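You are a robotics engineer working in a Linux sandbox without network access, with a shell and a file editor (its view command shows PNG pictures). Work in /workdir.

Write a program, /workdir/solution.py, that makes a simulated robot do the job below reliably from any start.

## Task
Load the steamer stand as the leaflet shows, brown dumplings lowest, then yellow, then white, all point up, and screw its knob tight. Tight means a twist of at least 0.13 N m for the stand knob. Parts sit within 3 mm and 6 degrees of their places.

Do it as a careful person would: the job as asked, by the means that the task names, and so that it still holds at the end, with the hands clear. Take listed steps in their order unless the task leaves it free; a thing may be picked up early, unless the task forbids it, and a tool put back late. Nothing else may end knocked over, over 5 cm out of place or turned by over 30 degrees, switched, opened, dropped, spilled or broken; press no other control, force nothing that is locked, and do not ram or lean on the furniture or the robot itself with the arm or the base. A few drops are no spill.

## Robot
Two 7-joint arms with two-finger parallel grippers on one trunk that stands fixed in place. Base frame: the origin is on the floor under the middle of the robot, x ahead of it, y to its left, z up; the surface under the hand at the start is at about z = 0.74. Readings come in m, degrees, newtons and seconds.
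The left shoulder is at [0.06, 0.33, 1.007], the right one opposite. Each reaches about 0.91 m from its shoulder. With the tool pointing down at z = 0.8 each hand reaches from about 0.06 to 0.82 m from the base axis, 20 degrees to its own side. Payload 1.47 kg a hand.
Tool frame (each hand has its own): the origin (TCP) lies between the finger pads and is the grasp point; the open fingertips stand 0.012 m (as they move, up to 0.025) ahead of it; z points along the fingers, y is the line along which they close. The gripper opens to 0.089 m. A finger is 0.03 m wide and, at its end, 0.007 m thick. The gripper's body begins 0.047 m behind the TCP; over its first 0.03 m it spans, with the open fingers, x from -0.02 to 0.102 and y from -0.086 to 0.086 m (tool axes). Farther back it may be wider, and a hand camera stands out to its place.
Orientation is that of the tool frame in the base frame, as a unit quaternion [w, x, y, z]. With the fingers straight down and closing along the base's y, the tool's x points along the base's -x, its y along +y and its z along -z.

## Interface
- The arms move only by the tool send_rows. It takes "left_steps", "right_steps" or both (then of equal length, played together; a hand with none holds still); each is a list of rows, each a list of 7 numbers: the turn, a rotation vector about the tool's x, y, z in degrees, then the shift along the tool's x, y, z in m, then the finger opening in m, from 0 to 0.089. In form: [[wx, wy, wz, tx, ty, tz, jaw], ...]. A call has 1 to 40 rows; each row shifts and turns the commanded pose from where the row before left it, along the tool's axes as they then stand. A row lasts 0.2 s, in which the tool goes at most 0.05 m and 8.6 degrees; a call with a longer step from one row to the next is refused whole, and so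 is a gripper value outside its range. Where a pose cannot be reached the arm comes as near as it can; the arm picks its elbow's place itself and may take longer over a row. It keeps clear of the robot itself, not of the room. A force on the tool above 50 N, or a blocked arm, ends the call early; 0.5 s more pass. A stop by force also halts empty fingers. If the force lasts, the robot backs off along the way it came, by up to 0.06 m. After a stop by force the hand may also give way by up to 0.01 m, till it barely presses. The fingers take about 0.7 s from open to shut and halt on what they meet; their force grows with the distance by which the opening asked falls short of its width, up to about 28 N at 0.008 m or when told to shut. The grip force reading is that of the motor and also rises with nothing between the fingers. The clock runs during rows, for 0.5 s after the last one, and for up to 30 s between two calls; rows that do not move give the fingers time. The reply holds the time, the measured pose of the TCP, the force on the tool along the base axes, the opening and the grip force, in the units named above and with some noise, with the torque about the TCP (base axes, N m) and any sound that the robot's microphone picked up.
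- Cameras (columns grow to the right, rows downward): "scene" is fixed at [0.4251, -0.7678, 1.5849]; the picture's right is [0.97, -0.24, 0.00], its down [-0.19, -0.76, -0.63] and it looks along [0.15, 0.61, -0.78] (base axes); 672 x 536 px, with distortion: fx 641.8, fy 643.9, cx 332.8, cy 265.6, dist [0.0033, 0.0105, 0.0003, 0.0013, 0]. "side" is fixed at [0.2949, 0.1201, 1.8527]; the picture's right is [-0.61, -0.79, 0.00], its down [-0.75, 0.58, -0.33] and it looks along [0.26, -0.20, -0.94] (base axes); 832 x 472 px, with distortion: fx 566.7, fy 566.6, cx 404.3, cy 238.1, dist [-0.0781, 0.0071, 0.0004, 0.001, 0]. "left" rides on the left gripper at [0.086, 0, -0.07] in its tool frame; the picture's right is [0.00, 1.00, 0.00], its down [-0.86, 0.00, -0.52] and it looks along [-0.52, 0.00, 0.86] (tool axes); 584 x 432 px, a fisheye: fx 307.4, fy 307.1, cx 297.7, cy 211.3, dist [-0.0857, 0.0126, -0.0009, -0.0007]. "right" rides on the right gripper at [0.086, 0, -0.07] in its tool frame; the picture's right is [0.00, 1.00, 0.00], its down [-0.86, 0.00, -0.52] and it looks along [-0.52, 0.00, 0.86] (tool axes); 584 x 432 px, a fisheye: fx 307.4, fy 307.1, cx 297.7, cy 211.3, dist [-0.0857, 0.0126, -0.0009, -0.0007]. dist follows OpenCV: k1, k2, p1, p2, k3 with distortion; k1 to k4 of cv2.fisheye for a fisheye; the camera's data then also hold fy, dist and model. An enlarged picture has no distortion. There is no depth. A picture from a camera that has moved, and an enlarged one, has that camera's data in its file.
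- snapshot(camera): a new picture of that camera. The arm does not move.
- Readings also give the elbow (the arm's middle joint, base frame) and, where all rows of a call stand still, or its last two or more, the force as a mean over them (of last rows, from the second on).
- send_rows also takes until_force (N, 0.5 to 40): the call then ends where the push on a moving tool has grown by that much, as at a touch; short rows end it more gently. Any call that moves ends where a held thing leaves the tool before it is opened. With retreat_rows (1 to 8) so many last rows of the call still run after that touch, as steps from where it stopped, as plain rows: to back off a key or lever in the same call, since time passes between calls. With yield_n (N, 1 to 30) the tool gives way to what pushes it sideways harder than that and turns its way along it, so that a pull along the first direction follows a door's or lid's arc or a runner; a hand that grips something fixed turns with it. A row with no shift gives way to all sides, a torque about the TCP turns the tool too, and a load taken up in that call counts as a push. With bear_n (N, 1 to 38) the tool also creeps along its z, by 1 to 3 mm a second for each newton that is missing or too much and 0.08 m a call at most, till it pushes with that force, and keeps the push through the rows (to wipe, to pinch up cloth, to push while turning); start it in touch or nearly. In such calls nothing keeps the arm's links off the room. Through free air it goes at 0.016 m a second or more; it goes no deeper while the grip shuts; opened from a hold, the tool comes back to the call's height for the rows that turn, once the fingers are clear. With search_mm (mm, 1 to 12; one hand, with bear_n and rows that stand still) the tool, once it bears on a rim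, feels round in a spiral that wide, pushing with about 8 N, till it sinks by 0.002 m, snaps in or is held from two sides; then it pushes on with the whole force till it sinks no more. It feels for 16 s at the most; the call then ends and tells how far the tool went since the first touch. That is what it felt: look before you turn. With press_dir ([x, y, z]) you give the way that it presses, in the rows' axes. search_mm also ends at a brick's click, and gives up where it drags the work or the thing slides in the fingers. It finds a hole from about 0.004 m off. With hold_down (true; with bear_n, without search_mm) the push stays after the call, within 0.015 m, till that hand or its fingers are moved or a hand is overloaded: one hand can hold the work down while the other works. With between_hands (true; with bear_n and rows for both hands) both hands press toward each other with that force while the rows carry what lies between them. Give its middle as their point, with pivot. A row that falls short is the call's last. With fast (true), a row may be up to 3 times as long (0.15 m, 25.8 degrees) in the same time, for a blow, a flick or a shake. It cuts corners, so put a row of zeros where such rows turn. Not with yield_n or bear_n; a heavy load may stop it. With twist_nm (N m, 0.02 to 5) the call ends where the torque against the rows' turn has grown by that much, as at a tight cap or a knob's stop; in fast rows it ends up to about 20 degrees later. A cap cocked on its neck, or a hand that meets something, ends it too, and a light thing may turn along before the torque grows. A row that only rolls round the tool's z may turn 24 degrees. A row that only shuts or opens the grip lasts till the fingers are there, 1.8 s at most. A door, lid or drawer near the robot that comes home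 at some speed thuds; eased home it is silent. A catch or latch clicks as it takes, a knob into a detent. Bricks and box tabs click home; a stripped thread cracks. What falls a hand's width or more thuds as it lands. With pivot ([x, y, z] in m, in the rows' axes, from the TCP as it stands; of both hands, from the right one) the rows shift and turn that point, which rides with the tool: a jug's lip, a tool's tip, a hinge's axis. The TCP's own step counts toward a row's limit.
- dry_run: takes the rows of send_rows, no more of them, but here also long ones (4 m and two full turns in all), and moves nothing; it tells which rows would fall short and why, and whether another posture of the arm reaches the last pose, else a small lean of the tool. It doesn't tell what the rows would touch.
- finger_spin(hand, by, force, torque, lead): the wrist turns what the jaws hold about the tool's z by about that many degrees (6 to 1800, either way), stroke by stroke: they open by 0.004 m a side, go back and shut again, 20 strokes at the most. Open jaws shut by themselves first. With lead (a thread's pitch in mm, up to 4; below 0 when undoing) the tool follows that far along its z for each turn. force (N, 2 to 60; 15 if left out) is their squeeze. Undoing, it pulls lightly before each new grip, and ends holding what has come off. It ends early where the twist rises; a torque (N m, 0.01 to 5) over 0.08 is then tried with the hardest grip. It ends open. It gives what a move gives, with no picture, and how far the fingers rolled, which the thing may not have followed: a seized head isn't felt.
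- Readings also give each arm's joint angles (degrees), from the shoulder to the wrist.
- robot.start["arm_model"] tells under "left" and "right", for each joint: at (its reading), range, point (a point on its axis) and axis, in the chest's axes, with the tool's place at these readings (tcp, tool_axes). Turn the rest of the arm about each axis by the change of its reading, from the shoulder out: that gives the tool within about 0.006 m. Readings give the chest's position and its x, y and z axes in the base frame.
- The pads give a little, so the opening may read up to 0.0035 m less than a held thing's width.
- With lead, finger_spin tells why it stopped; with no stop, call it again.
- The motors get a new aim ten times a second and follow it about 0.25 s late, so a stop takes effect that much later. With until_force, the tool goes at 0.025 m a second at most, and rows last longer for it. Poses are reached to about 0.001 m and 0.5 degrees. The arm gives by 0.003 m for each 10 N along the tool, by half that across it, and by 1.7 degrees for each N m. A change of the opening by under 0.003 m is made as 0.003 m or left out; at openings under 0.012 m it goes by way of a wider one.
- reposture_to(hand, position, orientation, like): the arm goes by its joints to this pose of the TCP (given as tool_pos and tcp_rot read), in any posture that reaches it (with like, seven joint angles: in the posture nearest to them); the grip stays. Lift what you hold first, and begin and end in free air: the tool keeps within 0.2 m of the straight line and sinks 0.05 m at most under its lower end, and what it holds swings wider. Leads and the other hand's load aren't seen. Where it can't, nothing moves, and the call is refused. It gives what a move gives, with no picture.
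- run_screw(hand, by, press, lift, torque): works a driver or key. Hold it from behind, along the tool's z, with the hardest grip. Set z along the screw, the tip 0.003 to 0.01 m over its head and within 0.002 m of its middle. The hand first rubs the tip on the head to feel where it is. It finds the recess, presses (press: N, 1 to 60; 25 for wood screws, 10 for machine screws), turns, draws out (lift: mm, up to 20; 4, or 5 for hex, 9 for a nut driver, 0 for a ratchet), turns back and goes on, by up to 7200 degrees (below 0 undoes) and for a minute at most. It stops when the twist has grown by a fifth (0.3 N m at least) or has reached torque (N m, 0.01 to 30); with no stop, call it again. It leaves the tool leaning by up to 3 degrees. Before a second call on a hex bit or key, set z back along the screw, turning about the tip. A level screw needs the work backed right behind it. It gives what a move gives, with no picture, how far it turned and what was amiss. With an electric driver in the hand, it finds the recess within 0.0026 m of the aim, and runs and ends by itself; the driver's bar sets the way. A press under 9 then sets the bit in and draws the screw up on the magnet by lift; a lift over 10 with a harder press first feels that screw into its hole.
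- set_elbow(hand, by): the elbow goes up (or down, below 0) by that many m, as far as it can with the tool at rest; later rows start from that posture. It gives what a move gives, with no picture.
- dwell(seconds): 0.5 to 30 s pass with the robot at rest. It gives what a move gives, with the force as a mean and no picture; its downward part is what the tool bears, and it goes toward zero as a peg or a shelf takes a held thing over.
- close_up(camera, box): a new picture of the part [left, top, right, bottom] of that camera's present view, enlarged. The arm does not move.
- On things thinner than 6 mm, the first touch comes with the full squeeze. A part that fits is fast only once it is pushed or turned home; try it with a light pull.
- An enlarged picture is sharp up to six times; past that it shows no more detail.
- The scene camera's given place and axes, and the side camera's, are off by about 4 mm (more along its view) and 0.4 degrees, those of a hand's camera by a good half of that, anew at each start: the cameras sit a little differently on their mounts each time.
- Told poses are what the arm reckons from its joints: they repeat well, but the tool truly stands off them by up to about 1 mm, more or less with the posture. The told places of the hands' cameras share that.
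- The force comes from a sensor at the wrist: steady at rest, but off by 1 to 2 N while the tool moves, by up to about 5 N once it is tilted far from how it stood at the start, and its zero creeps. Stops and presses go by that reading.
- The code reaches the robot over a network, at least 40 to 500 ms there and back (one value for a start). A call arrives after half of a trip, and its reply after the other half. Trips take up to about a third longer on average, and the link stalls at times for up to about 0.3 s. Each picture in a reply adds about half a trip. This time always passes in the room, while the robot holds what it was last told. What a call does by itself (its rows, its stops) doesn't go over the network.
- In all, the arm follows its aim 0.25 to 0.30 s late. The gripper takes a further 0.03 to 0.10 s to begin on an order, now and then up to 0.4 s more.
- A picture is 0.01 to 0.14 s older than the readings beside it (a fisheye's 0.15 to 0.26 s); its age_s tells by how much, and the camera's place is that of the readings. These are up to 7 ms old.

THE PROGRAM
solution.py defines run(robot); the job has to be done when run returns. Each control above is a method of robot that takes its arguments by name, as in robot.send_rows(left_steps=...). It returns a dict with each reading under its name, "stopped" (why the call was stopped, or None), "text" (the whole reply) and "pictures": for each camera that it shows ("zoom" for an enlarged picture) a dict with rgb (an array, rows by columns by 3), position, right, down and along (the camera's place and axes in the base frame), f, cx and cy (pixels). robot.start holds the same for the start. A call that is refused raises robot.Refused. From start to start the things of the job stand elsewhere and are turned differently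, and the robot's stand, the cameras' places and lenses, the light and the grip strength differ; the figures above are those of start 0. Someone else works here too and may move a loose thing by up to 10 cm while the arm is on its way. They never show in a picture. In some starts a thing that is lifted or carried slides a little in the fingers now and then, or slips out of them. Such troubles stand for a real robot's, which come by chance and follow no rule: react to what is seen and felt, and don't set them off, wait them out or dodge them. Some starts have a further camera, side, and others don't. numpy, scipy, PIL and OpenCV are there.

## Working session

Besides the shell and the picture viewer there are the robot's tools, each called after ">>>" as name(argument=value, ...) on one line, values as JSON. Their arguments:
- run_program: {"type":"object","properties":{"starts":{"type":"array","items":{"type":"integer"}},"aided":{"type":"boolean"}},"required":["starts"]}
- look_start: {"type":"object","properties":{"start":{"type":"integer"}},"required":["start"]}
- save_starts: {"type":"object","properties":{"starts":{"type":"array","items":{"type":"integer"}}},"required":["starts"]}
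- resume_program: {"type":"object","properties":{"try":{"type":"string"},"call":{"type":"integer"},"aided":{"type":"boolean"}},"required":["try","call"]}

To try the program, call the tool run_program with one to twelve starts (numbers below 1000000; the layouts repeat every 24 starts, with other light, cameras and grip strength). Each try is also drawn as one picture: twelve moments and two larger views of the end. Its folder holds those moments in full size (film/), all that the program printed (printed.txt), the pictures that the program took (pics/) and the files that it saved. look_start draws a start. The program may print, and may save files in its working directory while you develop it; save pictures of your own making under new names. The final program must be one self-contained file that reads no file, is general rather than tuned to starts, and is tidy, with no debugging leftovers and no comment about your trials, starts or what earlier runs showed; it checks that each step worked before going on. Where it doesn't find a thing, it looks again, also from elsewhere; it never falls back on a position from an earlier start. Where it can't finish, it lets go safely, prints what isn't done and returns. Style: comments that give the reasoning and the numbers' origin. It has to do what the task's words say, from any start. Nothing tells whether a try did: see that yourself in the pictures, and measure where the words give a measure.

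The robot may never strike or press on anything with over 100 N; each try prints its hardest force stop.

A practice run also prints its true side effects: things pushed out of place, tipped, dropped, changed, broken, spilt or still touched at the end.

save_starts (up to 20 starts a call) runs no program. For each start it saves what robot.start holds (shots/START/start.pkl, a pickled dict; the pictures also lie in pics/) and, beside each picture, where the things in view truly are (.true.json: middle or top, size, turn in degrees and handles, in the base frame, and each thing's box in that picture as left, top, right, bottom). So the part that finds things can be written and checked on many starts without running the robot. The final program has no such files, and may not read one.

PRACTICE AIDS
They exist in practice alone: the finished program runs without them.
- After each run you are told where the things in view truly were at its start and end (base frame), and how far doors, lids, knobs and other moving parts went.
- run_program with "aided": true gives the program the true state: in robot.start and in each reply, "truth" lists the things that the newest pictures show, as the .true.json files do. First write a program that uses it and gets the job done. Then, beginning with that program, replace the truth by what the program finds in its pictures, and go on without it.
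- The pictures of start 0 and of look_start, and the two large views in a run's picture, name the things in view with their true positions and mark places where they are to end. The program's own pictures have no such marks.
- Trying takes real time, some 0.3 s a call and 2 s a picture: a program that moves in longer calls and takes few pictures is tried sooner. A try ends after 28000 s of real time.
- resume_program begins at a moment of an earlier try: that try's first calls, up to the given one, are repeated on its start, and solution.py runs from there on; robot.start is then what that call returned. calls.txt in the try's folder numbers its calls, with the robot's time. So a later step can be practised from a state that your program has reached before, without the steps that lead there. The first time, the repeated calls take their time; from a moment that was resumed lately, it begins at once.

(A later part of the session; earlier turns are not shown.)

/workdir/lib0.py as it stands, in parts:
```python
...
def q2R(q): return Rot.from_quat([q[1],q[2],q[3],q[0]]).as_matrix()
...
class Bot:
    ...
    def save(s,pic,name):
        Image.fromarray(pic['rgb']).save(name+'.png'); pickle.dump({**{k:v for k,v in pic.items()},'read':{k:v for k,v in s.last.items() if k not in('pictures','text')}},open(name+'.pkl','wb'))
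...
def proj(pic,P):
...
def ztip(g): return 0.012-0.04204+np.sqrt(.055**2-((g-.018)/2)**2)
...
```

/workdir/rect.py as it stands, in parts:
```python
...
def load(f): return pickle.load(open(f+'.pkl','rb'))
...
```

View /workdir/m1.png

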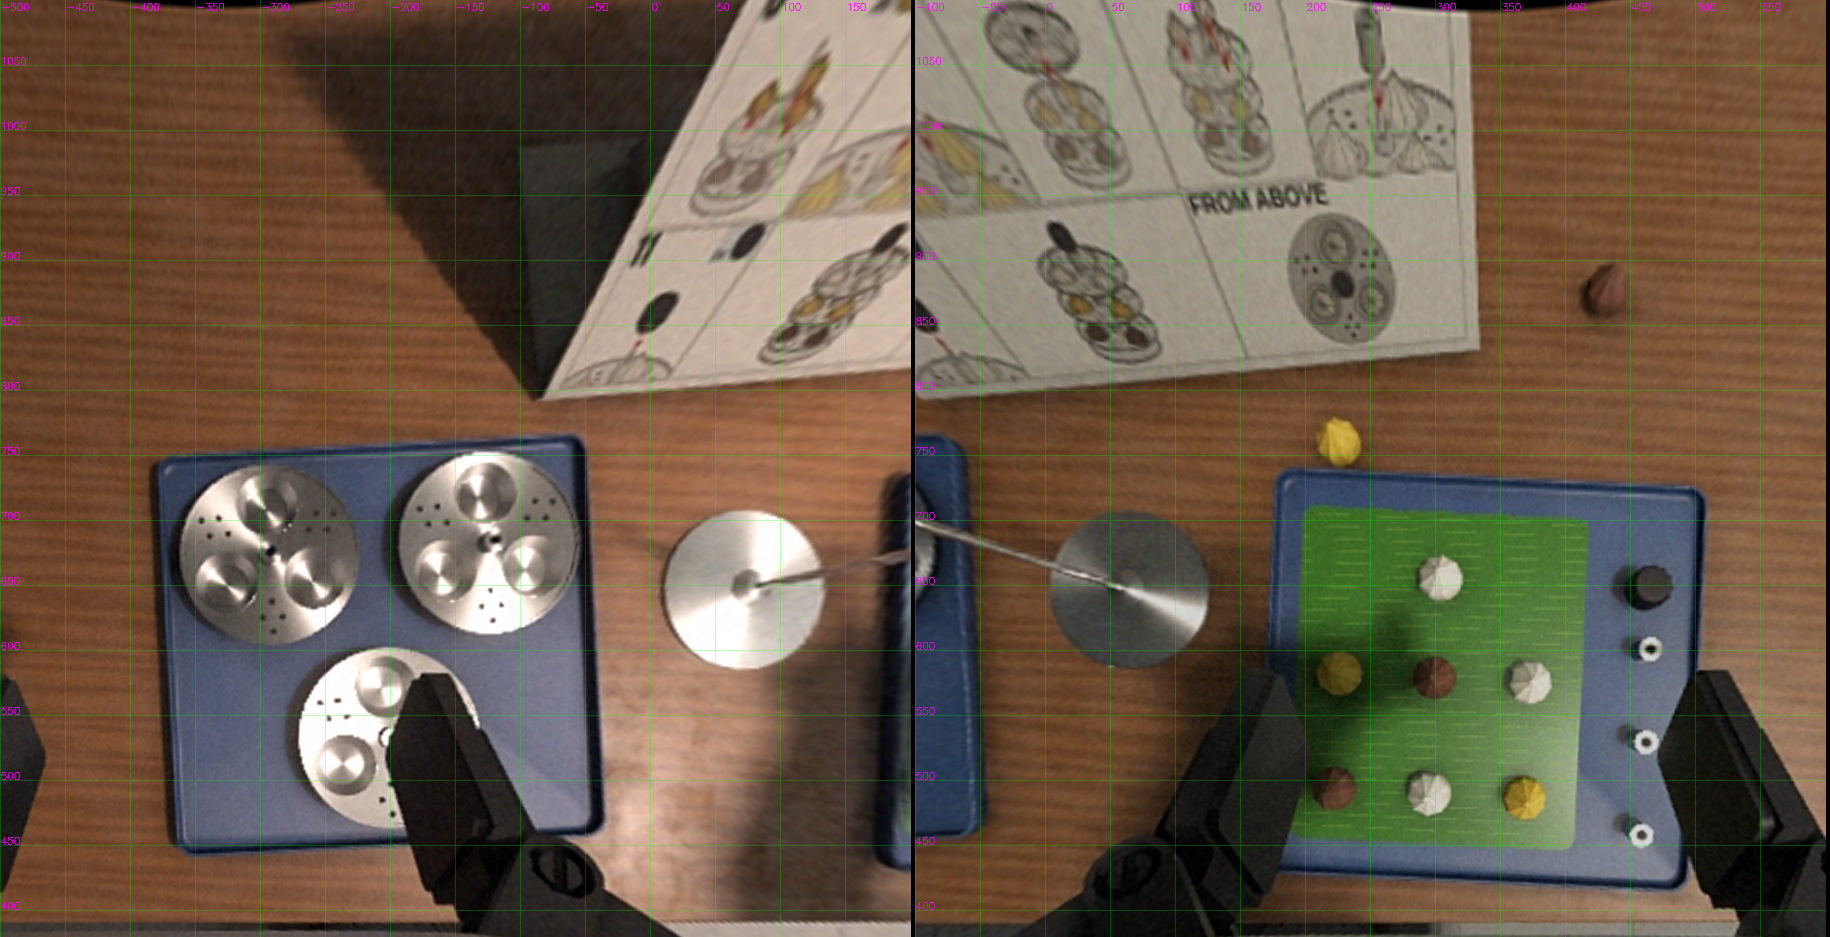

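```bash
cd /workdir; sed -n 1,110p runs/007_start0/printed.txt | cut -c1-150
```

```text
rep right None [0.5498, -0.33, 1.0001] [-0.8, -17.7, 1.0, 151.5, 1.0, 1.2, -0.6] 3.9
rep left None [0.5501, 0.3296, 0.9996] [-1.0, -17.6, 1.3, 151.6, 1.2, 0.9, -0.6] 7.6
plate -38.79261999700287
go l [ 0.6393 -0.0628  0.9452] e [0.1 0.3 1.1] [-0.   0.1  0.1] F [0.3, 0.6, -0.1] g 0.0502 0.0 q [13, 27, 18, 106, -34, 3, 24]
   fine [ 0.3  0.  -1. ]
   fine [ 0.1 -0.1 -0.3]
   fine [0.1 0.  0.8]
go l [0.527  0.2057 0.8562] e [-0.1  0.2  0.4] [-0.1 -0.1  0. ] F [0.7, 0.6, 0.1] g 0.0802 0.0 q [24, 3, -11, 139, -124, 12, 136]
go l [0.527  0.2057 0.7862] e [-0.3  0.2  0.4] [-0.1 -0.   0.1] F [0.7, 0.6, 0.1] g 0.0296 0.1 q [22, 14, -6, 137, -141, 19, 157]
   fine [ 0.4 -0.1  0.4]
   fine [-0.5  0.2  0.4]
   fine [ 0.4 -0.1 -0.4]
grip left 0.0 0.016 28.0 [0.9, 0.8, 0.2]
go l [ 0.6393 -0.0628  0.9462] e [ 0.1  0.2 -0.3] [-0.  0. -0.] F [0.4, 0.5, -1.3] g 0.016 28.0 q [17, 26, 15, 107, -26, 2, 18]
   fine [0.2 0.3 0.6]
   fine [ 0.1 -0.7  0.2]
   fine [ 0.5  0.5 -0.3]
STOP stopped in row 31 (left hand): the force on the tool changed by as much as was asked; the commanded pose now lies on the row's line, as far along
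go l [ 0.6391 -0.0627  0.7919] e [1.  0.1 3.7] [-0. -0.  0.] F [0.5, 0.6, -0.1] g 0.016 27.8 q [34, 44, -5, 106, -24, -17, 21]
seat err [ 0.00075788  0.00021685 -0.00064956]
grip left 0.026 0.0262 0.0 [0.4, 0.9, -0.3]
go r [ 0.4891 -0.2295  0.8211] e [ 0.5  0.2 -0.1] [ 0.1 -0.  -0.2] F [-0.7, 0.7, -0.6] g 0.06 0.1 q [106, -37, -104, 161, 6, -25, -57]
go r [ 0.4891 -0.2295  0.7761] e [0.3 0.4 0. ] [ 0.1 -0.1 -0.3] F [-0.7, 0.8, -0.3] g 0.0441 0.1 q [117, -46, -117, 159, 5, -33, -63]
   fine [0.3 0.5 0.1]
   fine [ 0.1 -0.6 -0.2]
   fine [-0.8  0.9 -0.1]
grip right 0.027 0.0285 4.4 [-0.4, 0.9, -0.3]
go r [ 0.6738 -0.0976  0.95  ] e [ 0.6 -0.5 -1. ] [-0.2 -0.1 -0.1] F [-0.1, 0.9, 0.1] g 0.0285 3.3 q [140, -48, -113, 96, -3, 39, -67]
go r [ 0.6738 -0.0976  0.8151] e [0.3 0.3 0. ] [-0.1 -0.2 -0.3] F [-0.1, 0.7, 0.0] g 0.0285 3.8 q [145, -60, -122, 99, -6, 27, -74]
go r [ 0.6738 -0.0976  0.7951] e [ 1.   0.1 -0.2] [-0.1 -0.1 -0.2] F [-0.6, 0.7, 0.1] g 0.0285 3.7 q [145, -62, -123, 98, -7, 26, -75]
   fine [ 0.  -0.6  0.2]
   fine [-0.9  1.   0.3]
   fine [-0.2 -0.7  0.2]
grip right 0.036 0.0361 0.0 [-0.3, 0.8, 0.6]
  -> [(array([-0.4, -1.1,  5. ]), 0)]
go r [ 0.5682 -0.2985  0.8211] e [-0.3  0.2 -0.1] [-0.1 -0.1 -0.1] F [-0.7, 0.7, -0.6] g 0.06 0.0 q [30, 22, -31, 150, -16, -36, 19]
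go r [ 0.5682 -0.2985  0.7761] e [ 0.3 -0.1  0.9] [-0.1 -0.1 -0.1] F [-0.4, 0.9, -0.5] g 0.0441 0.0 q [27, 32, -27, 147, -14, -44, 21]
   fine [ 0.1  0.1 -0.4]
   fine [-0.1  0.  -0.6]
   fine [ 0.  -0.1  0.4]
grip right 0.027 0.0285 3.5 [-0.5, 1.0, -0.7]
go r [ 0.6412 -0.0252  0.95  ] e [0.3 0.2 0.4] [ 0.1  0.2 -0.2] F [-0.2, -0.3, -0.9] g 0.0285 2.7 q [-86, -64, 99, 94, 30, 45, 51]
go r [ 0.6412 -0.0252  0.8151] e [ 0.6 -0.7  1. ] [ 0.   0.2 -0.1] F [-0.1, 0.4, -1.0] g 0.0285 2.8 q [-89, -74, 110, 97, 37, 33, 55]
go r [ 0.6412 -0.0252  0.7951] e [ 0.7 -0.4  1.5] [ 0.   0.2 -0.1] F [-0.2, 0.4, -0.8] g 0.0285 2.9 q [-90, -75, 111, 96, 37, 32, 56]
   fine [-0.6  0.1 -0.6]
   fine [ 0.5 -0.5  0.5]
   fine [-0.3  0.7 -0.8]
grip right 0.036 0.0365 0.1 [-0.3, 0.2, -0.6]
  -> [(array([ 0.2, -0.3,  5. ]), 0)]
go r [ 0.8542 -0.4259  0.8171] e [ 0.1 -0.5  1. ] [ 0.1 -0.  -0. ] F [-0.4, 0.4, -0.6] g 0.0604 0.1 q [-160, -65, 141, 69, 81, 18, -49]
go r [ 0.8542 -0.4259  0.7721] e [ 0.2 -0.3  1. ] [ 0.1  0.1 -0. ] F [-0.5, 0.6, -0.5] g 0.0445 0.1 q [-160, -71, 141, 65, 88, 17, -53]
   fine [ 0.4 -0.4 -0.1]
   fine [ 0.4 -0.4  0. ]
   fine [-0.6  0.9 -0.1]
grip right 0.027 0.0285 4.2 [-0.6, 0.6, -0.6]
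go r [ 0.6027 -0.086   0.95  ] e [ 0.9 -1.   1.3] [ 0.   0.3 -0.3] F [-0.8, 0.8, -0.7] g 0.0289 3.0 q [-101, -14, 131, 124, 72, 3, -59]
go r [ 0.6027 -0.086   0.8151] e [ 1.  -0.8  1.7] [ 0.   0.3 -0.3] F [-0.5, 1.1, -0.7] g 0.0289 3.0 q [-108, -36, 135, 116, 130, 14, -107]
go r [ 0.6027 -0.086   0.7951] e [ 0.9 -0.3  1.1] [ 0.   0.3 -0.3] F [-0.7, 0.7, -0.8] g 0.0289 2.8 q [-108, -39, 135, 116, 134, 17, -109]
   fine [-0.3 -0.1  0.2]
   fine [-0.2 -0.1  0.3]
   fine [-0.2 -0.1  0.3]
grip right 0.036 0.0365 0.0 [-0.6, 0.7, -0.6]
  -> [(array([0.2, 0.4, 5. ]), 0)]
go r [ 0.6386 -0.0699  0.9452] e [ 0.5 -1.   1. ] [0.1 0.3 0.2] F [-0.7, 0.5, -0.4] g 0.0505 0.0 q [-108, -22, 135, 116, 74, 7, -59]
   fine [ 0.1 -0.   0.9]
   fine [ 0.  -0.  -0.2]
go r [ 0.46   -0.451   0.8142] e [ 0.9 -1.   1.8] [-0.   0.   0.2] F [-0.9, 1.1, -0.3] g 0.0505 0.2 q [-110, 28, 77, 146, 42, 25, -120]
go r [ 0.46   -0.451   0.7842] e [ 1.1 -1.2  1.6] [-0.1  0.   0. ] F [-0.9, 0.6, -0.4] g 0.0304 0.0 q [-103, 34, 69, 146, 41, 19, -123]
   fine [-0.2  0.1 -0.7]
   fine [ 0.1 -0.   0.7]
   fine [-0.1  0.2 -0.7]
grip right 0.0 0.0156 28.3 [-0.7, 0.6, -0.1]
go r [ 0.6386 -0.0699  0.9442] e [ 0.2 -1.3  1. ] [-0.  -0.1 -0.3] F [-0.4, 0.4, -0.5] g 0.0156 27.8 q [-118, -19, 147, 117, 66, 2, -54]
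   fine [0.4 0.3 0.1]
   fine [ 0.4  0.4 -0.1]
   fine [-1.1 -0.5  0.1]
STOP stopped in row 4 (right hand): the force on the tool changed by as much as was asked; the commanded pose now lies on the row's line, as far along
go r [ 0.6375 -0.0692  0.8114] e [  0.3  -0.8 125.7] [ 0.   0.1 -0.2] F [-0.5, 0.7, -0.2] g 0.0156 27.7 q [-119, -20, 148, 117, 71, 2, -59]
seat err [-7.82370848e-04 -1.14809458e-04  1.20850442e-01]
grip right 0.026 0.0255 0.0 [-0.7, 0.7, -0.4]
plate -38.79261999700287
go l [ 0.6393 -0.0628  0.9452] e [-0.5 -1.   1.3] [-0.4  0.1  0.2] F [0.3, 0.7, -0.3] g 0.0505 0.1 q [10, 27, 21, 106, -40, 4, 29]
   fine [1.2 0.4 0.2]
   fine [-1.5  0.2 -0.8]
   fine [-0.2  0.6  0.5]
go l [0.661  0.2927 0.8562] e [-1.1 -0.2  0.3] [-0.3  0.3 -0.1] F [0.7, 0.1, 0.3] g 0.0806 0.0 q [48, 38, -60, 124, -58, -29, 77]
go l [0.661  0.2927 0.7862] e [-2.  -0.  -0.2] [-0.3  0.1 -0.1] F [0.6, 0.6, -0.1] g 0.0304 0.1 q [48, 53, -58, 124, -43, -39, 73]
   fine [ 0.1 -0.2  0.1]
grip left 0.0 0.016 28.0 [0.2, 0.8, 0.0]
go l [ 0.6393 -0.0628  0.9462] e [-1.  -0.7  1.3] [-0.   0.3 -0.1] F [0.0, 0.6, -1.1] g 0.016 27.5 q [13, 27, 19, 106, -33, 3, 23]
   fine [1.  1.2 0.1]
   fine [-0.8 -0.2 -0.4]
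   fine [ 0.7 -0.6  0.4]
STOP stopped in row 3 (left hand): the force on the tool changed by as much as was asked; the commanded pose now lies on the row's line, as far along 
go l [ 0.6403 -0.0632  0.8354] e [ -0.3   0.9 103.6] [0.1 0.4 0.1] F [0.3, 0.6, -1.7] g 0.016 28.0 q [13, 27, 18, 106, -34, 2, 24]
seat err [0.00065788 0.00051685 0.09875044]
grip left 0.026 0.0262 0.0 [0.4, 0.7, -0.3]
go r [ 0.5723 -0.2297  0.8211] e [ 0.6 -0.3 -0.2] [ 0.1  0.  -0.1] F [-0.8, 0.3, -0.5] g 0.0597 0.2 q [27, 21, -19, 148, -10, -34, 12]
go r [ 0.5723 -0.2297  0.7761] e [ 0.5 -0.8 -0.4] [-0.1  0.1 -0.2] F [-0.6, 0.6, -0.6] g 0.0437 0.1 q [26, 31, -17, 145, -9, -41, 13]
   fine [0.5 0.3 0.6]
   fine [-0.4  0.6 -0.3]
   fine [ 0.4 -1.  -0.3]
grip right 0.027 0.0285 3.7 [-0.5, 0.6, -0.4]
go r [ 0.6738 -0.0976  0.95  ] e [ 0.4 -0.9 -0.2] [-0.1  0.   0.1] F [0.1, 0.5, -0.1] g 0.0285 3.9 q [7, 27, 3, 93, 52, 54, -99]
go r [ 0.6738 -0.0976  0.8591] e [ 0.8 -0.2 -0.7] [ 0.   0.  -0.1] F [-0.3, 0.8, 0.1] g 0.0285 3.8 q [5, 35, 5, 95, 57, 47, -109]
go r [ 0.6738 -0.0976  0.8391] e [ 0.6 -0.5 -0.1] [ 0.   0.1 -0.2] F [-0.6, 0.5, 0.0] g 0.0285 3.8 q [5, 37, 6, 95, 58, 45, -111]
   fine [-0.6 -0.2 -0.3]
   fine [ 0.6 -0.4 -0.3]
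   fine [-0.2  1.2  0.9]
grip right 0.036 0.0361 0.1 [-0.2, 0.6, 0.2]
```

```bash
cd /workdir; mkdir -p src; cat > t3.py <<'EOF'
exec(open('rect.py').read())
import sys
def toolpic(pic,rd,h):
    "picture with camera in the tool frame"
    p=dict(pic); R=q2R(rd[h+'_tcp_rot']); t=np.array(rd[h+'_tool_pos'])
    p['position']=R.T@(pic['position']-t)
    for k in('right','down','along'): p[k]=R.T@pic[k]
    return p
ims=[]
for s in (0,6,11):
    st=pickle.load(open(f'shots/{s}/start.pkl','rb'))
    for h in('left','right'):
        p=toolpic(st['pictures'][h],st,h); print(s,h,p['position'].round(4),p['along'].round(4),p['right'].round(4),p['f'],p['cx'],p['cy'],p['rgb'].shape,st[h+'_finger_gap'])
        if h=='right':
            g=st[h+'_finger_gap']/2; zt=ztip(2*g); im=cv2.resize((255*(p['rgb']/255.)**0.55).astype(np.uint8),None,fx=4,fy=4,interpolation=cv2.INTER_CUBIC)
            for sg in(-1,1):
                L=[(-.015,g,zt-.039),(-.015,g,zt),(.015,g,zt),(.015,g+.007,zt),(.015,g+.007,zt-.01),(.015,g+.014,zt-.01),(.015,g+.014,zt-.039)]
                uv=(proj(p,np.array(L)*[1,sg,1])+.5)*4-.5
                cv2.polylines(im,[uv.round().astype(np.int32)],False,(0,255,0),1)
            ims.append(im[960:1728,200:2150])
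Image.fromarray(np.vstack(ims)).resize((1462,1728)).save('m1.png')
for s in range(16):
    st=pickle.load(open(f'shots/{s}/start.pkl','rb')); print(s,[(st[h+'_tool_pos'],st[h+'_finger_gap'],st['pictures'][h]['rgb'].shape[:2],st['pictures'][h]['f']) for h in('left','right')],st['chest position'])
EOF
python3 t3.py
```

```text
0 left [ 0.085   0.     -0.0705] [-0.5177 -0.0017  0.8556] [-0.001   1.      0.0014] 307.4 297.7 211.3 (432, 584, 3) 0.0889
0 right [ 0.0859 -0.0003 -0.0705] [-0.5181 -0.0016  0.8554] [-2.2e-03  1.0e+00  5.0e-04] 307.4 297.7 211.3 (432, 584, 3) 0.0889
6 left [ 0.0849 -0.     -0.0701] [-0.5182 -0.0009  0.8553] [-6.e-04  1.e+00  7.e-04] 307.4 297.7 211.3 (432, 584, 3) 0.0888
6 right [ 0.0858  0.0001 -0.0707] [-0.517  -0.0011  0.8559] [-1.1e-03  1.0e+00  6.0e-04] 307.4 297.7 211.3 (432, 584, 3) 0.0888
11 left [ 0.0863  0.     -0.0701] [-0.5176  0.0011  0.8557] [ 1.6e-03  1.0e+00 -4.0e-04] 307.4 297.7 211.3 (432, 584, 3) 0.0888
11 right [ 0.0852  0.0001 -0.0705] [-5.174e-01 -4.000e-04  8.557e-01] [6.e-04 1.e+00 8.e-04] 307.4 297.7 211.3 (432, 584, 3) 0.0888
0 [([0.3909, 0.0255, 1.0888], 0.0889, (432, 584), 307.4), ([0.4599, -0.3229, 1.055], 0.0889, (432, 584), 307.4)] [0.0, -0.0, 1.007]
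1 [([0.4468, 0.1202, 0.983], 0.0888, (432, 584), 307.4), ([0.4089, -0.2169, 1.081], 0.0888, (432, 584), 307.4)] [0.0001, -0.0, 1.007]
2 [([0.4428, 0.1336, 0.9891], 0.0887, (432, 584), 307.4), ([0.4008, -0.2316, 1.0488], 0.0887, (432, 584), 307.4)] [0.0, -0.0001, 1.0071]
3 [([0.3908, 0.0268, 1.0704], 0.0887, (432, 584), 307.4), ([0.4755, -0.3685, 1.0434], 0.0887, (432, 584), 307.4)] [0.0001, -0.0001, 1.0071]
4 [([0.496, 0.1988, 0.9913], 0.0887, (432, 584), 307.4), ([0.4359, -0.1566, 1.0408], 0.0887, (432, 584), 307.4)] [0.0, 0.0002, 1.007]
5 [([0.4339, 0.1592, 1.0456], 0.0888, (432, 584), 307.4), ([0.4236, -0.187, 1.0575], 0.0888, (432, 584), 307.4)] [-0.0001, -0.0, 1.007]
6 [([0.6054, 0.24, 0.9833], 0.0888, (432, 584), 307.4), ([0.4191, -0.1954, 1.0878], 0.0888, (432, 584), 307.4)] [0.0001, 0.0001, 1.0071]
7 [([0.403, 0.2288, 1.0647], 0.0889, (432, 584), 307.4), ([0.3633, -0.1454, 1.085], 0.0889, (432, 584), 307.4)] [0.0, -0.0, 1.0069]
8 [([0.4339, 0.161, 1.0178], 0.0888, (432, 584), 307.4), ([0.4125, -0.2108, 1.0623], 0.0888, (432, 584), 307.4)] [-0.0002, -0.0001, 1.0069]
9 [([0.4376, 0.1505, 1.0269], 0.0889, (432, 584), 307.4), ([0.4175, -0.2005, 1.0331], 0.0889, (432, 584), 307.4)] [-0.0, -0.0001, 1.0069]
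10 [([0.4255, 0.1823, 1.0759], 0.0888, (432, 584), 307.4), ([0.4235, -0.1873, 1.0133], 0.0888, (432, 584), 307.4)] [-0.0001, -0.0001, 1.007]
11 [([0.4461, 0.1229, 0.9984], 0.0888, (432, 584), 307.4), ([0.4215, -0.1914, 1.0715], 0.0888, (432, 584), 307.4)] [-0.0002, -0.0002, 1.0071]
12 [([0.4219, 0.1895, 1.0583], 0.0888, (432, 584), 307.4), ([0.4253, -0.1822, 1.0376], 0.0888, (432, 584), 307.4)] [-0.0001, 0.0001, 1.0071]
13 [([0.4468, 0.1183, 1.0159], 0.0888, (432, 584), 307.4), ([0.4768, -0.2906, 1.0211], 0.0888, (432, 584), 307.4)] [0.0003, -0.0, 1.007]
14 [([0.4543, 0.0881, 0.9928], 0.0889, (432, 584), 307.4), ([0.3924, -0.3625, 1.0516], 0.0889, (432, 584), 307.4)] [0.0, 0.0, 1.0069]
15 [([0.5643, 0.2164, 0.99], 0.0888, (432, 584), 307.4), ([0.4402, -0.1458, 1.0575], 0.0888, (432, 584), 307.4)] [0.0001, 0.0, 1.0069]
```

View /workdir/m1.png

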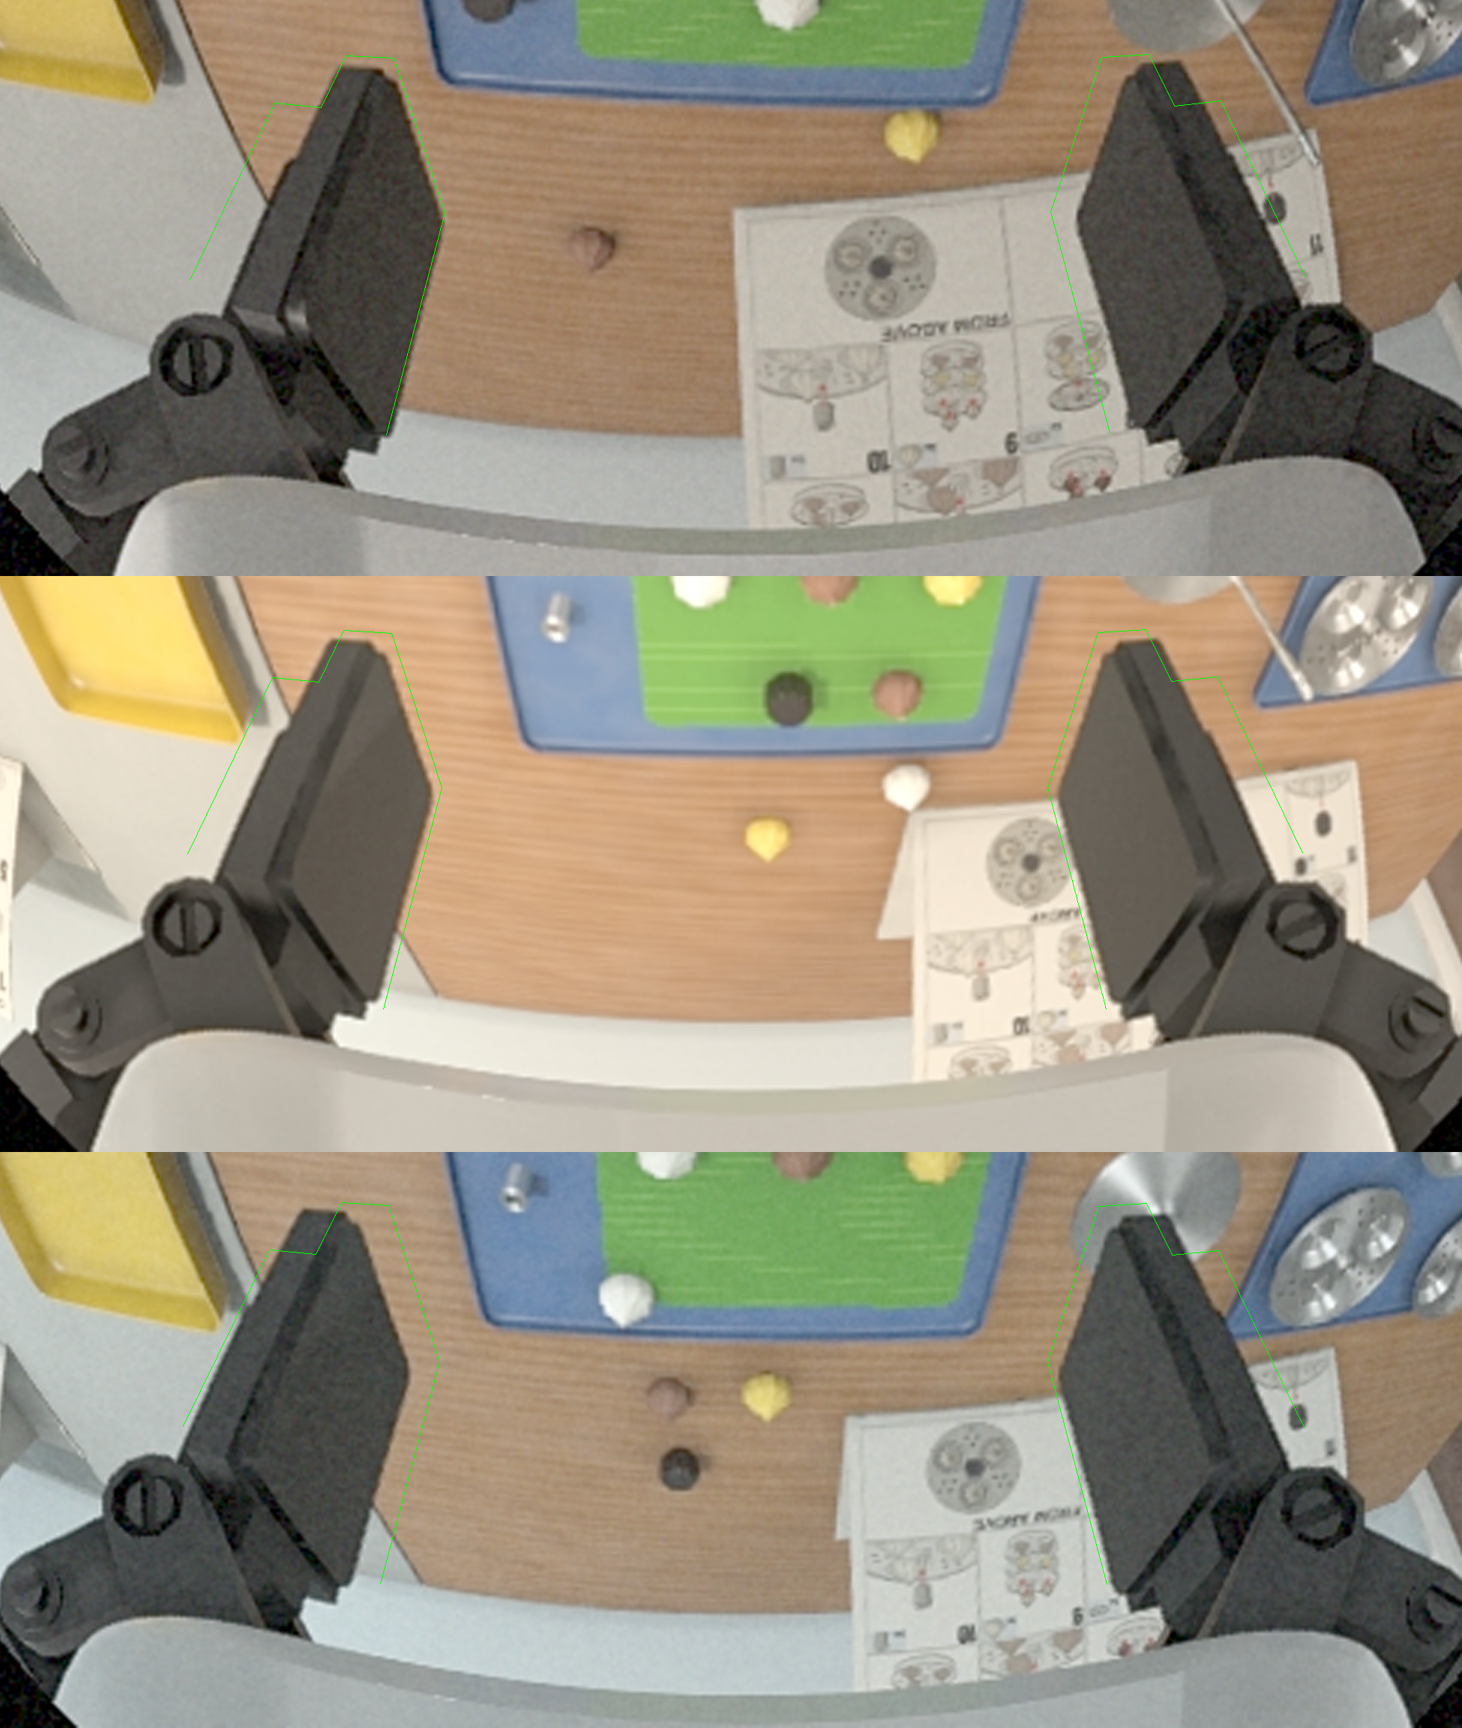

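```bash
cd /workdir; cat > t3.py <<'EOF'
exec(open('rect.py').read())
import glob
from scipy.optimize import least_squares
from scipy.ndimage import map_coordinates as mc
def toolpic(pic,rd,h):
    p=dict(pic); R=q2R(rd[h+'_tcp_rot']); t=np.array(rd[h+'_tool_pos'])
    p['position']=R.T@(pic['position']-t)
    for k in('right','down','along'): p[k]=R.T@pic[k]
    return p
for n in ['s0','d00_a','d01_a','d02_a','d10_a','sl0','full1','knob']:
    p=load('runs/007_start0/'+n); print(n,toolpic(p,p['read'],'right')['position'].round(4))
def model(g,zt,w=.015,t=.007):
    segs=[((-w,g,zt-.034),(-w,g,zt-.002),20),((-w+.002,g,zt),(w-.003,g,zt),20),((w,g+.003,zt),(w,g+t-.001,zt),6),((w,g+t,zt-.002),(w,g+t,zt-.014),10)]
    P=[];D=[];S=[]
    for sg in(-1,1):
        for k,(a,b,n) in enumerate(segs):
            a=np.array(a)*[1,sg,1]; b=np.array(b)*[1,sg,1]
            for u in np.linspace(0,1,n): P.append(a+u*(b-a)); D.append((b-a)*sg); S.append(k)
    return np.array(P),np.array(D),np.array(S)
def edges(p,P,D,shift,reach):
    uv=proj(p,P-shift); t=proj(p,P-shift+D*.01)-uv; t/=np.linalg.norm(t,axis=1)[:,None]; n=np.c_[t[:,1],-t[:,0]]
    s=np.arange(-reach,reach+.01,.25); Q=uv[:,None]+s[None,:,None]*n[:,None]
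    g=cv2.GaussianBlur(p['rgb'].astype(np.float32).mean(2),(0,0),.7)
    pr=mc(g,[Q[...,1],Q[...,0]],order=1); d=np.gradient(pr,axis=1); i=d.argmax(1)
    return uv+s[i,None]*n,n,d.max(1)
out=[];obs=[]
for s in range(16):
    st=pickle.load(open(f'shots/{s}/start.pkl','rb'))
    for h in('left','right'):
        p=toolpic(st['pictures'][h],st,h); gap=st[h+'_finger_gap']; P,D,S=model(gap/2+.001,ztip(gap)); sh=np.zeros(3)
        for reach in(14,6,3):
            E,n,w=edges(p,P,D,sh,reach)
            f=lambda x:((proj(p,P-x*1e-3)-E)*n).sum(1)
            r=least_squares(f,sh*1e3,loss='cauchy',f_scale=reach/8); sh=r.x*1e-3
        out.append(r.x); obs.append((p,gap,E,n,r.x))
        print(s,h,r.x.round(2),'res by seg',[round(float(np.median(r.fun[S==k])),2) for k in range(4)],'inl',np.mean(abs(r.fun)<1).round(2),np.median(w).round(1))
print(np.mean(out,0),np.std(out,0))
EOF
python3 t3.py
```

```text
s0 [ 0.0855  0.0001 -0.0703]
d00_a [ 0.0855 -0.0002 -0.0701]
d01_a [ 0.0861  0.0003 -0.0705]
d02_a [ 0.0854  0.0002 -0.0704]
d10_a [ 0.0852 -0.     -0.0705]
sl0 [ 0.0853 -0.0001 -0.0702]
full1 [ 0.0854  0.0001 -0.0705]
knob [ 0.0857 -0.0001 -0.0704]
0 left [2.83 2.07 1.51] res by seg [-0.14, 0.04, 0.17, -1.67] inl 0.82 7.2
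0 right [-0.66 -1.92  2.55] res by seg [-0.1, 0.06, 0.08, -1.86] inl 0.82 7.2
1 left [ 2.99  0.51 -4.64] res by seg [-0.41, -0.1, 0.37, -1.06] inl 0.81 6.4
1 right [-1.47  0.87 -0.83] res by seg [-0.14, 0.03, 0.1, -2.15] inl 0.82 8.3
2 left [ 1.14  1.8  -0.09] res by seg [-0.11, 0.02, 0.45, -1.51] inl 0.79 6.5
2 right [-0.25 -2.42  1.32] res by seg [-0.18, 0.07, -0.02, -1.6] inl 0.82 7.3
3 left [-2.55 -1.03  4.  ] res by seg [-0.15, -0.17, 0.44, -1.39] inl 0.87 5.1
3 right [ 2.85 -1.19 -1.47] res by seg [-0.14, 0.05, 0.12, -1.42] inl 0.82 9.1
4 left [ 1.98  3.37 -2.64] res by seg [-0.12, -0.05, 0.06, -1.46] inl 0.64 6.6
4 right [ 0.68 -2.58 -2.38] res by seg [-0.1, 0.03, 0.05, -1.44] inl 0.83 8.5
5 left [ 1.25  0.95 -1.06] res by seg [-0.19, 0.01, 0.12, -1.79] inl 0.81 6.3
5 right [0.93 0.22 2.07] res by seg [-0.11, 0.06, 0.23, -1.46] inl 0.8 6.4
6 left [0.83 0.19 0.26] res by seg [-0.12, 0.08, 0.12, -1.7] inl 0.82 7.3
6 right [ 0.45 -0.02  1.2 ] res by seg [-0.14, 0.05, 0.12, -1.67] inl 0.82 9.7
7 left [1.57 1.33 0.26] res by seg [-0.12, -0.13, 0.18, -1.45] inl 0.82 9.7
7 right [ 3.   -1.18 -1.49] res by seg [-0.12, 0.06, -0.06, -1.87] inl 0.82 11.9
8 left [ 1.68 -0.29 -1.12] res by seg [-0.43, -0.06, 0.7, -1.16] inl 0.73 7.6
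8 right [ 3.65  0.72 -1.84] res by seg [-0.18, 0.03, -0.1, -1.37] inl 0.82 8.2
9 left [ 4.86  2.14 -5.16] res by seg [-0.62, -0.14, 1.23, -0.19] inl 0.86 6.6
9 right [ 3.52  1.21 -4.82] res by seg [-0.16, -0.06, 0.3, -1.14] inl 0.83 6.9
10 left [2.78 0.32 0.36] res by seg [-0.12, 0.08, 0.37, -1.48] inl 0.85 7.8
10 right [1.32 0.73 1.17] res by seg [-0.12, -0.23, 0.28, -1.44] inl 0.7 8.7
11 left [ 0.75  0.27 -0.3 ] res by seg [-0.17, 0.03, -0.1, -1.5] inl 0.82 6.4
11 right [-2.66  1.41  4.85] res by seg [-0.12, 0.07, 0.23, -1.98] inl 0.81 8.4
12 left [-2.9   1.28  3.9 ] res by seg [-0.14, -0.06, 0.39, -1.29] inl 0.88 4.4
12 right [ 2.48 -0.24 -1.93] res by seg [-0.71, -0.07, 1.02, -0.85] inl 0.77 7.1
13 left [ 6.17  1.44 -3.11] res by seg [-0.09, -0.08, 0.1, -1.77] inl 0.78 6.8
13 right [ 1.68 -0.26 -1.46] res by seg [-0.14, -0.12, -0.04, -1.43] inl 0.82 7.1
14 left [-0.1  -0.27  0.9 ] res by seg [-0.23, -0.0, 0.01, -1.42] inl 0.82 7.3
14 right [ 0.8   0.12 -0.05] res by seg [-0.13, 0.06, 0.13, -1.43] inl 0.82 7.7
15 left [-0.05 -0.06  0.58] res by seg [-0.06, -0.14, 0.23, -1.49] inl 0.83 5.4
15 right [-1.22  0.63  2.77] res by seg [-0.12, 0.04, 0.05, -1.72] inl 0.82 8.5
[ 1.197647    0.31595246 -0.20997577] [2.05811206 1.29013911 2.44018823]
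```

```bash
cd /workdir; cat > src/a_head.py <<'EOF'
import cv2
import numpy as np
from scipy import ndimage
from scipy.optimize import least_squares
from scipy.spatial.transform import Rotation

MM = 0.001
UP = np.array([0.0, 0.0, 1.0])
TABLE = 0.74


def heading(degrees):
    """The level unit vector(s) at that angle from the base's x axis."""
    a = np.radians(degrees)
    return np.stack([np.cos(a), np.sin(a), 0 * a], -1)


def bearing(vector):
    return float(np.degrees(np.arctan2(vector[1], vector[0])))


def wrap(degrees, period=360):
    return (degrees + period / 2) % period - period / 2


def at_height(point, z):
    return np.array([point[0], point[1], z])


def apart(a, b):
    """Level distance between points."""
    return np.linalg.norm((np.asarray(a)[..., :2] - np.asarray(b)[..., :2]), axis=-1)


def turn(degrees):
    """The matrix of a rotation vector in degrees."""
    return Rotation.from_rotvec(np.radians(degrees)).as_matrix()


def turn_between(start, end):
    """The rotation vector, in degrees and in start's axes, that leads to end."""
    return np.degrees(Rotation.from_matrix(start.T @ end).as_rotvec())


def tool_axes(azimuth, lean=45):
    """Fingers leaning from the vertical toward azimuth, closing level, the camera on top."""
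    along = heading(azimuth) * np.sin(np.radians(lean)) - UP * np.cos(np.radians(lean))
    across = heading(azimuth - 90)
    return np.column_stack([np.cross(across, along), across, along])


def finger_reach(gap):
    """How far the fingertips stand ahead of the TCP: they swing on 55 mm links, from
    12 mm when open to 25 mm when nearly shut."""
    return np.sqrt(0.055 ** 2 - ((gap - 0.018) / 2) ** 2) - 0.030


def hand_boxes(gap):
    """The hand as boxes (low corner, high corner) in the tool frame, measured in pictures."""
    g, z = gap / 2 / MM, finger_reach(gap) / MM
    boxes = [((-22, -55, -170), (28, 55, -47)),     # body
             ((-56, -25, -121), (-22, 25, -83)),    # block under the body
             ((77, -13, -100), (111, 13, -67))]     # camera
    for x, y0, y1, z0, z1 in ((15, g, g + 8, z - 10, z), (15, g, g + 14, z - 40, z - 10),
                              (20, g, g + 42, -65, z - 40)):
        boxes += [((-x, y0, z0), (x, y1, z1)), ((-x, -y1, z0), (x, -y0, z1))]
    return np.array(boxes) * MM
EOF
cat > src/b_view.py <<'EOF'


class View:
    """A picture of a hand's camera, with that camera's pose in the base frame."""

    def __init__(self, picture, place, axes):
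        self.picture, self.place, self.axes = picture, np.asarray(place), np.asarray(axes)
        self.rgb = picture["rgb"].astype(np.float32)
        self.free = np.ones(self.rgb.shape[:2], np.uint8)

    def pixels(self, points):
        x, y, z = np.moveaxis((points - self.place) @ self.axes, -1, 0)
        lens = self.picture
        if lens.get("model") == "fisheye":
            off = np.maximum(np.hypot(x, y), 1e-9)
            angle = np.arctan2(off, z)
            gain = angle * np.polyval(np.r_[lens["dist"][::-1], 1], angle ** 2) / off
        else:
            gain = 1 / np.maximum(z, 1e-3)
        return np.stack([lens["f"] * gain * x + lens["cx"],
                         lens.get("fy", lens["f"]) * gain * y + lens["cy"]], -1)

    def sample(self, points, image=None):
        """The colours (or another image's values) at a 2-D array of points."""
        where = self.pixels(points).astype(np.float32)
        return cv2.remap(self.rgb if image is None else image, where, None, cv2.INTER_LINEAR)

    def detail(self, point):
        """Pixels per metre of a level plane at that point."""
        a, b, c = self.pixels(point + np.array([[0, 0, 0], [MM, 0, 0], [0, MM, 0]]))
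        return np.sqrt(abs(np.linalg.det([b - a, c - a]))) / MM

    def slide(self, point, z):
        """Where the line of sight to a point meets the height z."""
        return self.place + (point - self.place) * (z - self.place[2]) / (point[2] - self.place[2])

    def hide_hand(self, tcp, axes, gap):
        """Marks the fingers and the body as telling nothing about the table."""
        corners = np.array(list(np.ndindex(2, 2, 2)))
        for low, high in np.delete(hand_boxes(gap), 2, 0):
            low[2] = max(low[2], -0.075)    # what lies farther back is out of sight
            if low[2] < high[2]:
                outline = self.pixels(tcp + (low + corners * (high - low)) @ axes.T)
                cv2.fillConvexPoly(self.free, cv2.convexHull(outline.astype(np.int32)), 0)
        margin = 2 * int(self.picture["f"] * 0.008) + 3
        self.free = cv2.erode(self.free, np.ones((margin, margin), np.uint8), borderValue=0)


def camera_axes(picture):
    return np.column_stack([picture["right"], picture["down"], picture["along"]])


def fit_mount(view, gap):
    """The camera's true place in the tool frame (in which view is given), or None.

    The told place is some 2 mm off, too much for a 7 mm bore on a 6 mm rod. The black
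    fingers stand at a known place, so the camera is shifted till their outline fits.
    """
    y, z = gap / 2 + 0.001, finger_reach(gap)
    edges = [((-0.015, y, z - 0.034), (-0.015, y, z - 0.002), 20),      # the pad's lower edge
             ((-0.013, y, z), (0.012, y, z), 20),                       # its front edge
             ((0.015, y + 0.003, z), (0.015, y + 0.006, z), 6)]         # the finger's tip
    points, ways = [], []
    for side in (-1, 1):
        for a, b, count in edges:
            line = np.linspace(a, b, count) * (1, side, 1)
            points += list(line)
            ways += [side * (line[1] - line[0])] * count
    points, ways = np.array(points), np.array(ways)
    grey = cv2.GaussianBlur(view.rgb.mean(2), (0, 0), 0.7)
    shift = np.zeros(3)
    for reach in (14, 6, 3):    # pixels, of which a millimetre has about three
        seen = view.pixels(points - shift * MM)
        way = view.pixels(points - shift * MM + 0.1 * ways) - seen
        out = way[:, ::-1] * (1, -1) / np.linalg.norm(way, axis=1, keepdims=True)
        steps = np.arange(-reach, reach, 0.25)
        across = (seen[:, None] + steps[:, None] * out[:, None]).astype(np.float32)
        rise = np.gradient(cv2.remap(grey, across, None, cv2.INTER_LINEAR), axis=1)
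        found = seen + steps[rise.argmax(1), None] * out
        fit = least_squares(lambda s: ((view.pixels(points - s * MM) - found) * out).sum(1),
                            shift, loss="cauchy", f_scale=reach / 8)
        shift = fit.x
    return view.place + shift * MM if np.mean(abs(fit.fun) < 1) > 0.75 else None


class Patch:
    """A square of a level plane, redrawn from a view as if seen from straight above."""

    def __init__(self, view, middle, half, scale=None):
        self.view, self.middle = view, np.asarray(middle, float)
        self.scale = scale or view.detail(self.middle)
        self.half = int(half * self.scale)
        rows, cols = np.mgrid[:2 * self.half + 1, :2 * self.half + 1]
        self.points = self.point(cols, rows)
        shrink = view.detail(self.middle) / self.scale
        self.rgb = view.sample(self.points, cv2.GaussianBlur(view.rgb, (0, 0), max(0.3, shrink / 2 - 0.2)))
        self.free = cv2.erode(view.sample(self.points, view.free), np.ones((5, 5), np.uint8)).astype(np.float32)
        # Shadows and glints make contrast and its sign worthless here, so an edge counts
        # by its direction alone (doubled, as a complex number) once it is above the grain.
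        smooth = cv2.GaussianBlur(self.rgb, (0, 0), 1.0)
        slope = np.gradient(smooth, axis=1) + 1j * np.gradient(smooth, axis=0)
        power = (abs(slope) ** 2).sum(2)
        grain = np.percentile(power[self.free > 0], 30) if self.free.any() else 1
        self.edges = self.free * (slope ** 2).sum(2) / (power + 12 * grain + 0.1)

    def point(self, col, row):
        col, row = np.asarray(col, float), np.asarray(row, float)
        return self.middle + np.stack([col - self.half, row - self.half, 0 * col], -1) / self.scale

    def band(self, inner, outer):
        """Weights of a ring-shaped filter, and the angle of each of its pixels."""
        n = int(outer * self.scale) + 2
        offset = (np.arange(-n, n + 1) + 1j * np.arange(-n, n + 1)[:, None])
        off = abs(offset)
        weight = np.clip(np.minimum(off - inner * self.scale, outer * self.scale - off) + 1, 0, 1)
        return weight / weight.sum(), np.angle(offset)

    def gather(self, image, kernel):
        return cv2.filter2D(np.float32(image), -1, np.float32(kernel), borderType=cv2.BORDER_CONSTANT)

    def roundness(self, inner, outer=None, least=0.6):
        """For each pixel, how far the edges at that distance run round it (1) or toward it (-1)."""
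        weight, angle = self.band(inner, outer or inner)
        total = (self.gather(self.edges.real, weight * np.cos(2 * angle))
                 + self.gather(self.edges.imag, weight * np.sin(2 * angle)))
        return total / np.maximum(self.gather(self.free, weight), least)

    def peaks(self, score, least, spacing):
        """The local maxima of a score as (point, score), best first."""
        top = ndimage.maximum_filter(score, 2 * int(spacing * self.scale) + 1)
        rows, cols = np.nonzero((score == top) & (score > least))
        found = []
        for row, col in zip(rows, cols):
            near = np.s_[max(row - 2, 0):row + 3, max(col - 2, 0):col + 3]
            weight = np.maximum(score[near] - 0.8 * score[row, col], 0)
            found.append((np.tensordot(weight, self.points[near], 2) / weight.sum(), score[row, col]))
        return sorted(found, key=lambda peak: -peak[1])
EOF
cat > dev.py <<'EOF'
import pickle,glob,sys
from PIL import Image
for f in ['a_head','b_view','c_find']:
    try: exec(open(f'/workdir/src/{f}.py').read())
    except FileNotFoundError: pass
def q2R(q): return Rotation.from_quat([q[1],q[2],q[3],q[0]]).as_matrix()
def mount_of(pic,rd,h):
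    R=q2R(rd[h+'_tcp_rot']); M=R.T@camera_axes(pic); told=R.T@(pic['position']-rd[h+'_tool_pos'])
    return fit_mount(View(pic,told,M),rd[h+'_finger_gap']),M,told
def mkview(pic,rd,h,mt):
    A=camera_axes(pic); R=A@mt[1].T; t=np.array(rd[h+'_tool_pos'])
    v=View(pic,t+R@mt[0],A); v.hide_hand(t,R,rd[h+'_finger_gap']); v.read=rd; v.R=R; v.t=t; return v
_m={}
def old(name,start=0):
    p=pickle.load(open(name+'.pkl','rb')); rd=p['read']
    h=min(('left','right'),key=lambda h:np.linalg.norm(p['position']-rd[h+'_tool_pos']))
    if (start,h) not in _m:
        st=pickle.load(open(f'/workdir/shots/{start}/start.pkl','rb')); _m[start,h]=mount_of(st['pictures'][h],st,h)
    return mkview(p,rd,h,_m[start,h])
def u8(a,lo=None,hi=None):
    a=np.asarray(a,float)
    if a.ndim==2: a=np.repeat(((a-(lo if lo is not None else a.min()))/((hi if hi is not None else a.max())-(lo if lo is not None else a.min())))[...,None]*255,3,2)
    return np.clip(a,0,255).astype(np.uint8)
def sheet(ims,out,cols,w,labels=None):
    ims=[cv2.resize(u8(i),(w,int(w*i.shape[0]/i.shape[1])),interpolation=cv2.INTER_AREA if i.shape[1]>w else cv2.INTER_LINEAR) for i in ims]
    h=max(i.shape[0] for i in ims); M=np.zeros((h*((len(ims)+cols-1)//cols),w*cols,3),np.uint8)
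    for k,i in enumerate(ims):
        if labels:
            for j,l in enumerate(str(labels[k]).split('\n')): cv2.putText(i,l,(2,11+12*j),0,0.38,(255,0,255),1)
        M[k//cols*h:k//cols*h+i.shape[0],k%cols*w:k%cols*w+w]=i
    Image.fromarray(M).save(out)
np.set_printoptions(precision=4,suppress=True,linewidth=200)
EOF
cat > t4.py <<'EOF'
from dev import *
ims=[]
for n in('s0','s1'):
    v=old('runs/007_start0/'+n); p=Patch(v,[0.68,v.place[1],0.754],0.3,1000)
    ims+=[p.rgb*(0.4+0.6*p.free[...,None]),u8(p.roundness(.016),0,1),u8(p.roundness(.008),0,1) if n=='s0' else u8(p.roundness(.059),0,1)]
sheet(ims,'m1.png',3,600)
for s in range(16):
    st=pickle.load(open(f'shots/{s}/start.pkl','rb'))
    for h in('left','right'):
        m=mount_of(st['pictures'][h],st,h); print(None if m[0] is None else ((m[0]-m[2])@m[1]*1e3).round(1),end=' ')
    print()
EOF
python3 t4.py
```

```text
[ 2.1 -3.3 -0.2] [-1.9 -0.8  2.5] 
[ 0.4 -0.5 -5.7] [ 0.9  1.6 -0. ] 
[ 1.8 -1.1 -0.8] [-2.4 -0.5  1.2] 
[-1.  -0.   4.7] [-1.2 -1.8 -2.8] 
[ 3.4 -0.4 -3.3] [-2.6  0.6 -2.4] 
[ 1.  -0.7 -1.7] [ 0.2 -2.   1.3] 
[ 0.2 -1.  -0.2] [-0.  -1.1  0.8] 
[ 1.3 -1.6 -0.6] [-1.2 -1.9 -2.8] 
[-0.4 -1.1 -2. ] [ 0.7 -2.3 -3.5] 
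[ 2.2 -1.8 -7.3] [ 1.2 -0.6 -6. ] 
[ 0.3 -2.7 -1.2] [ 0.7 -1.8  0.3] 
[ 0.2 -0.6 -0.8] [ 1.4 -0.3  5.5] 
[1.3 0.3 4.8] [-0.4 -1.7 -3.3] 
[ 1.4 -3.8 -5.9] [-0.2 -0.7 -2.1] 
[-0.2 -0.5  0.8] [ 0.1 -0.8 -0.5] 
[-0.1 -0.4  0.4] [ 0.6 -0.5  3. ] 
```

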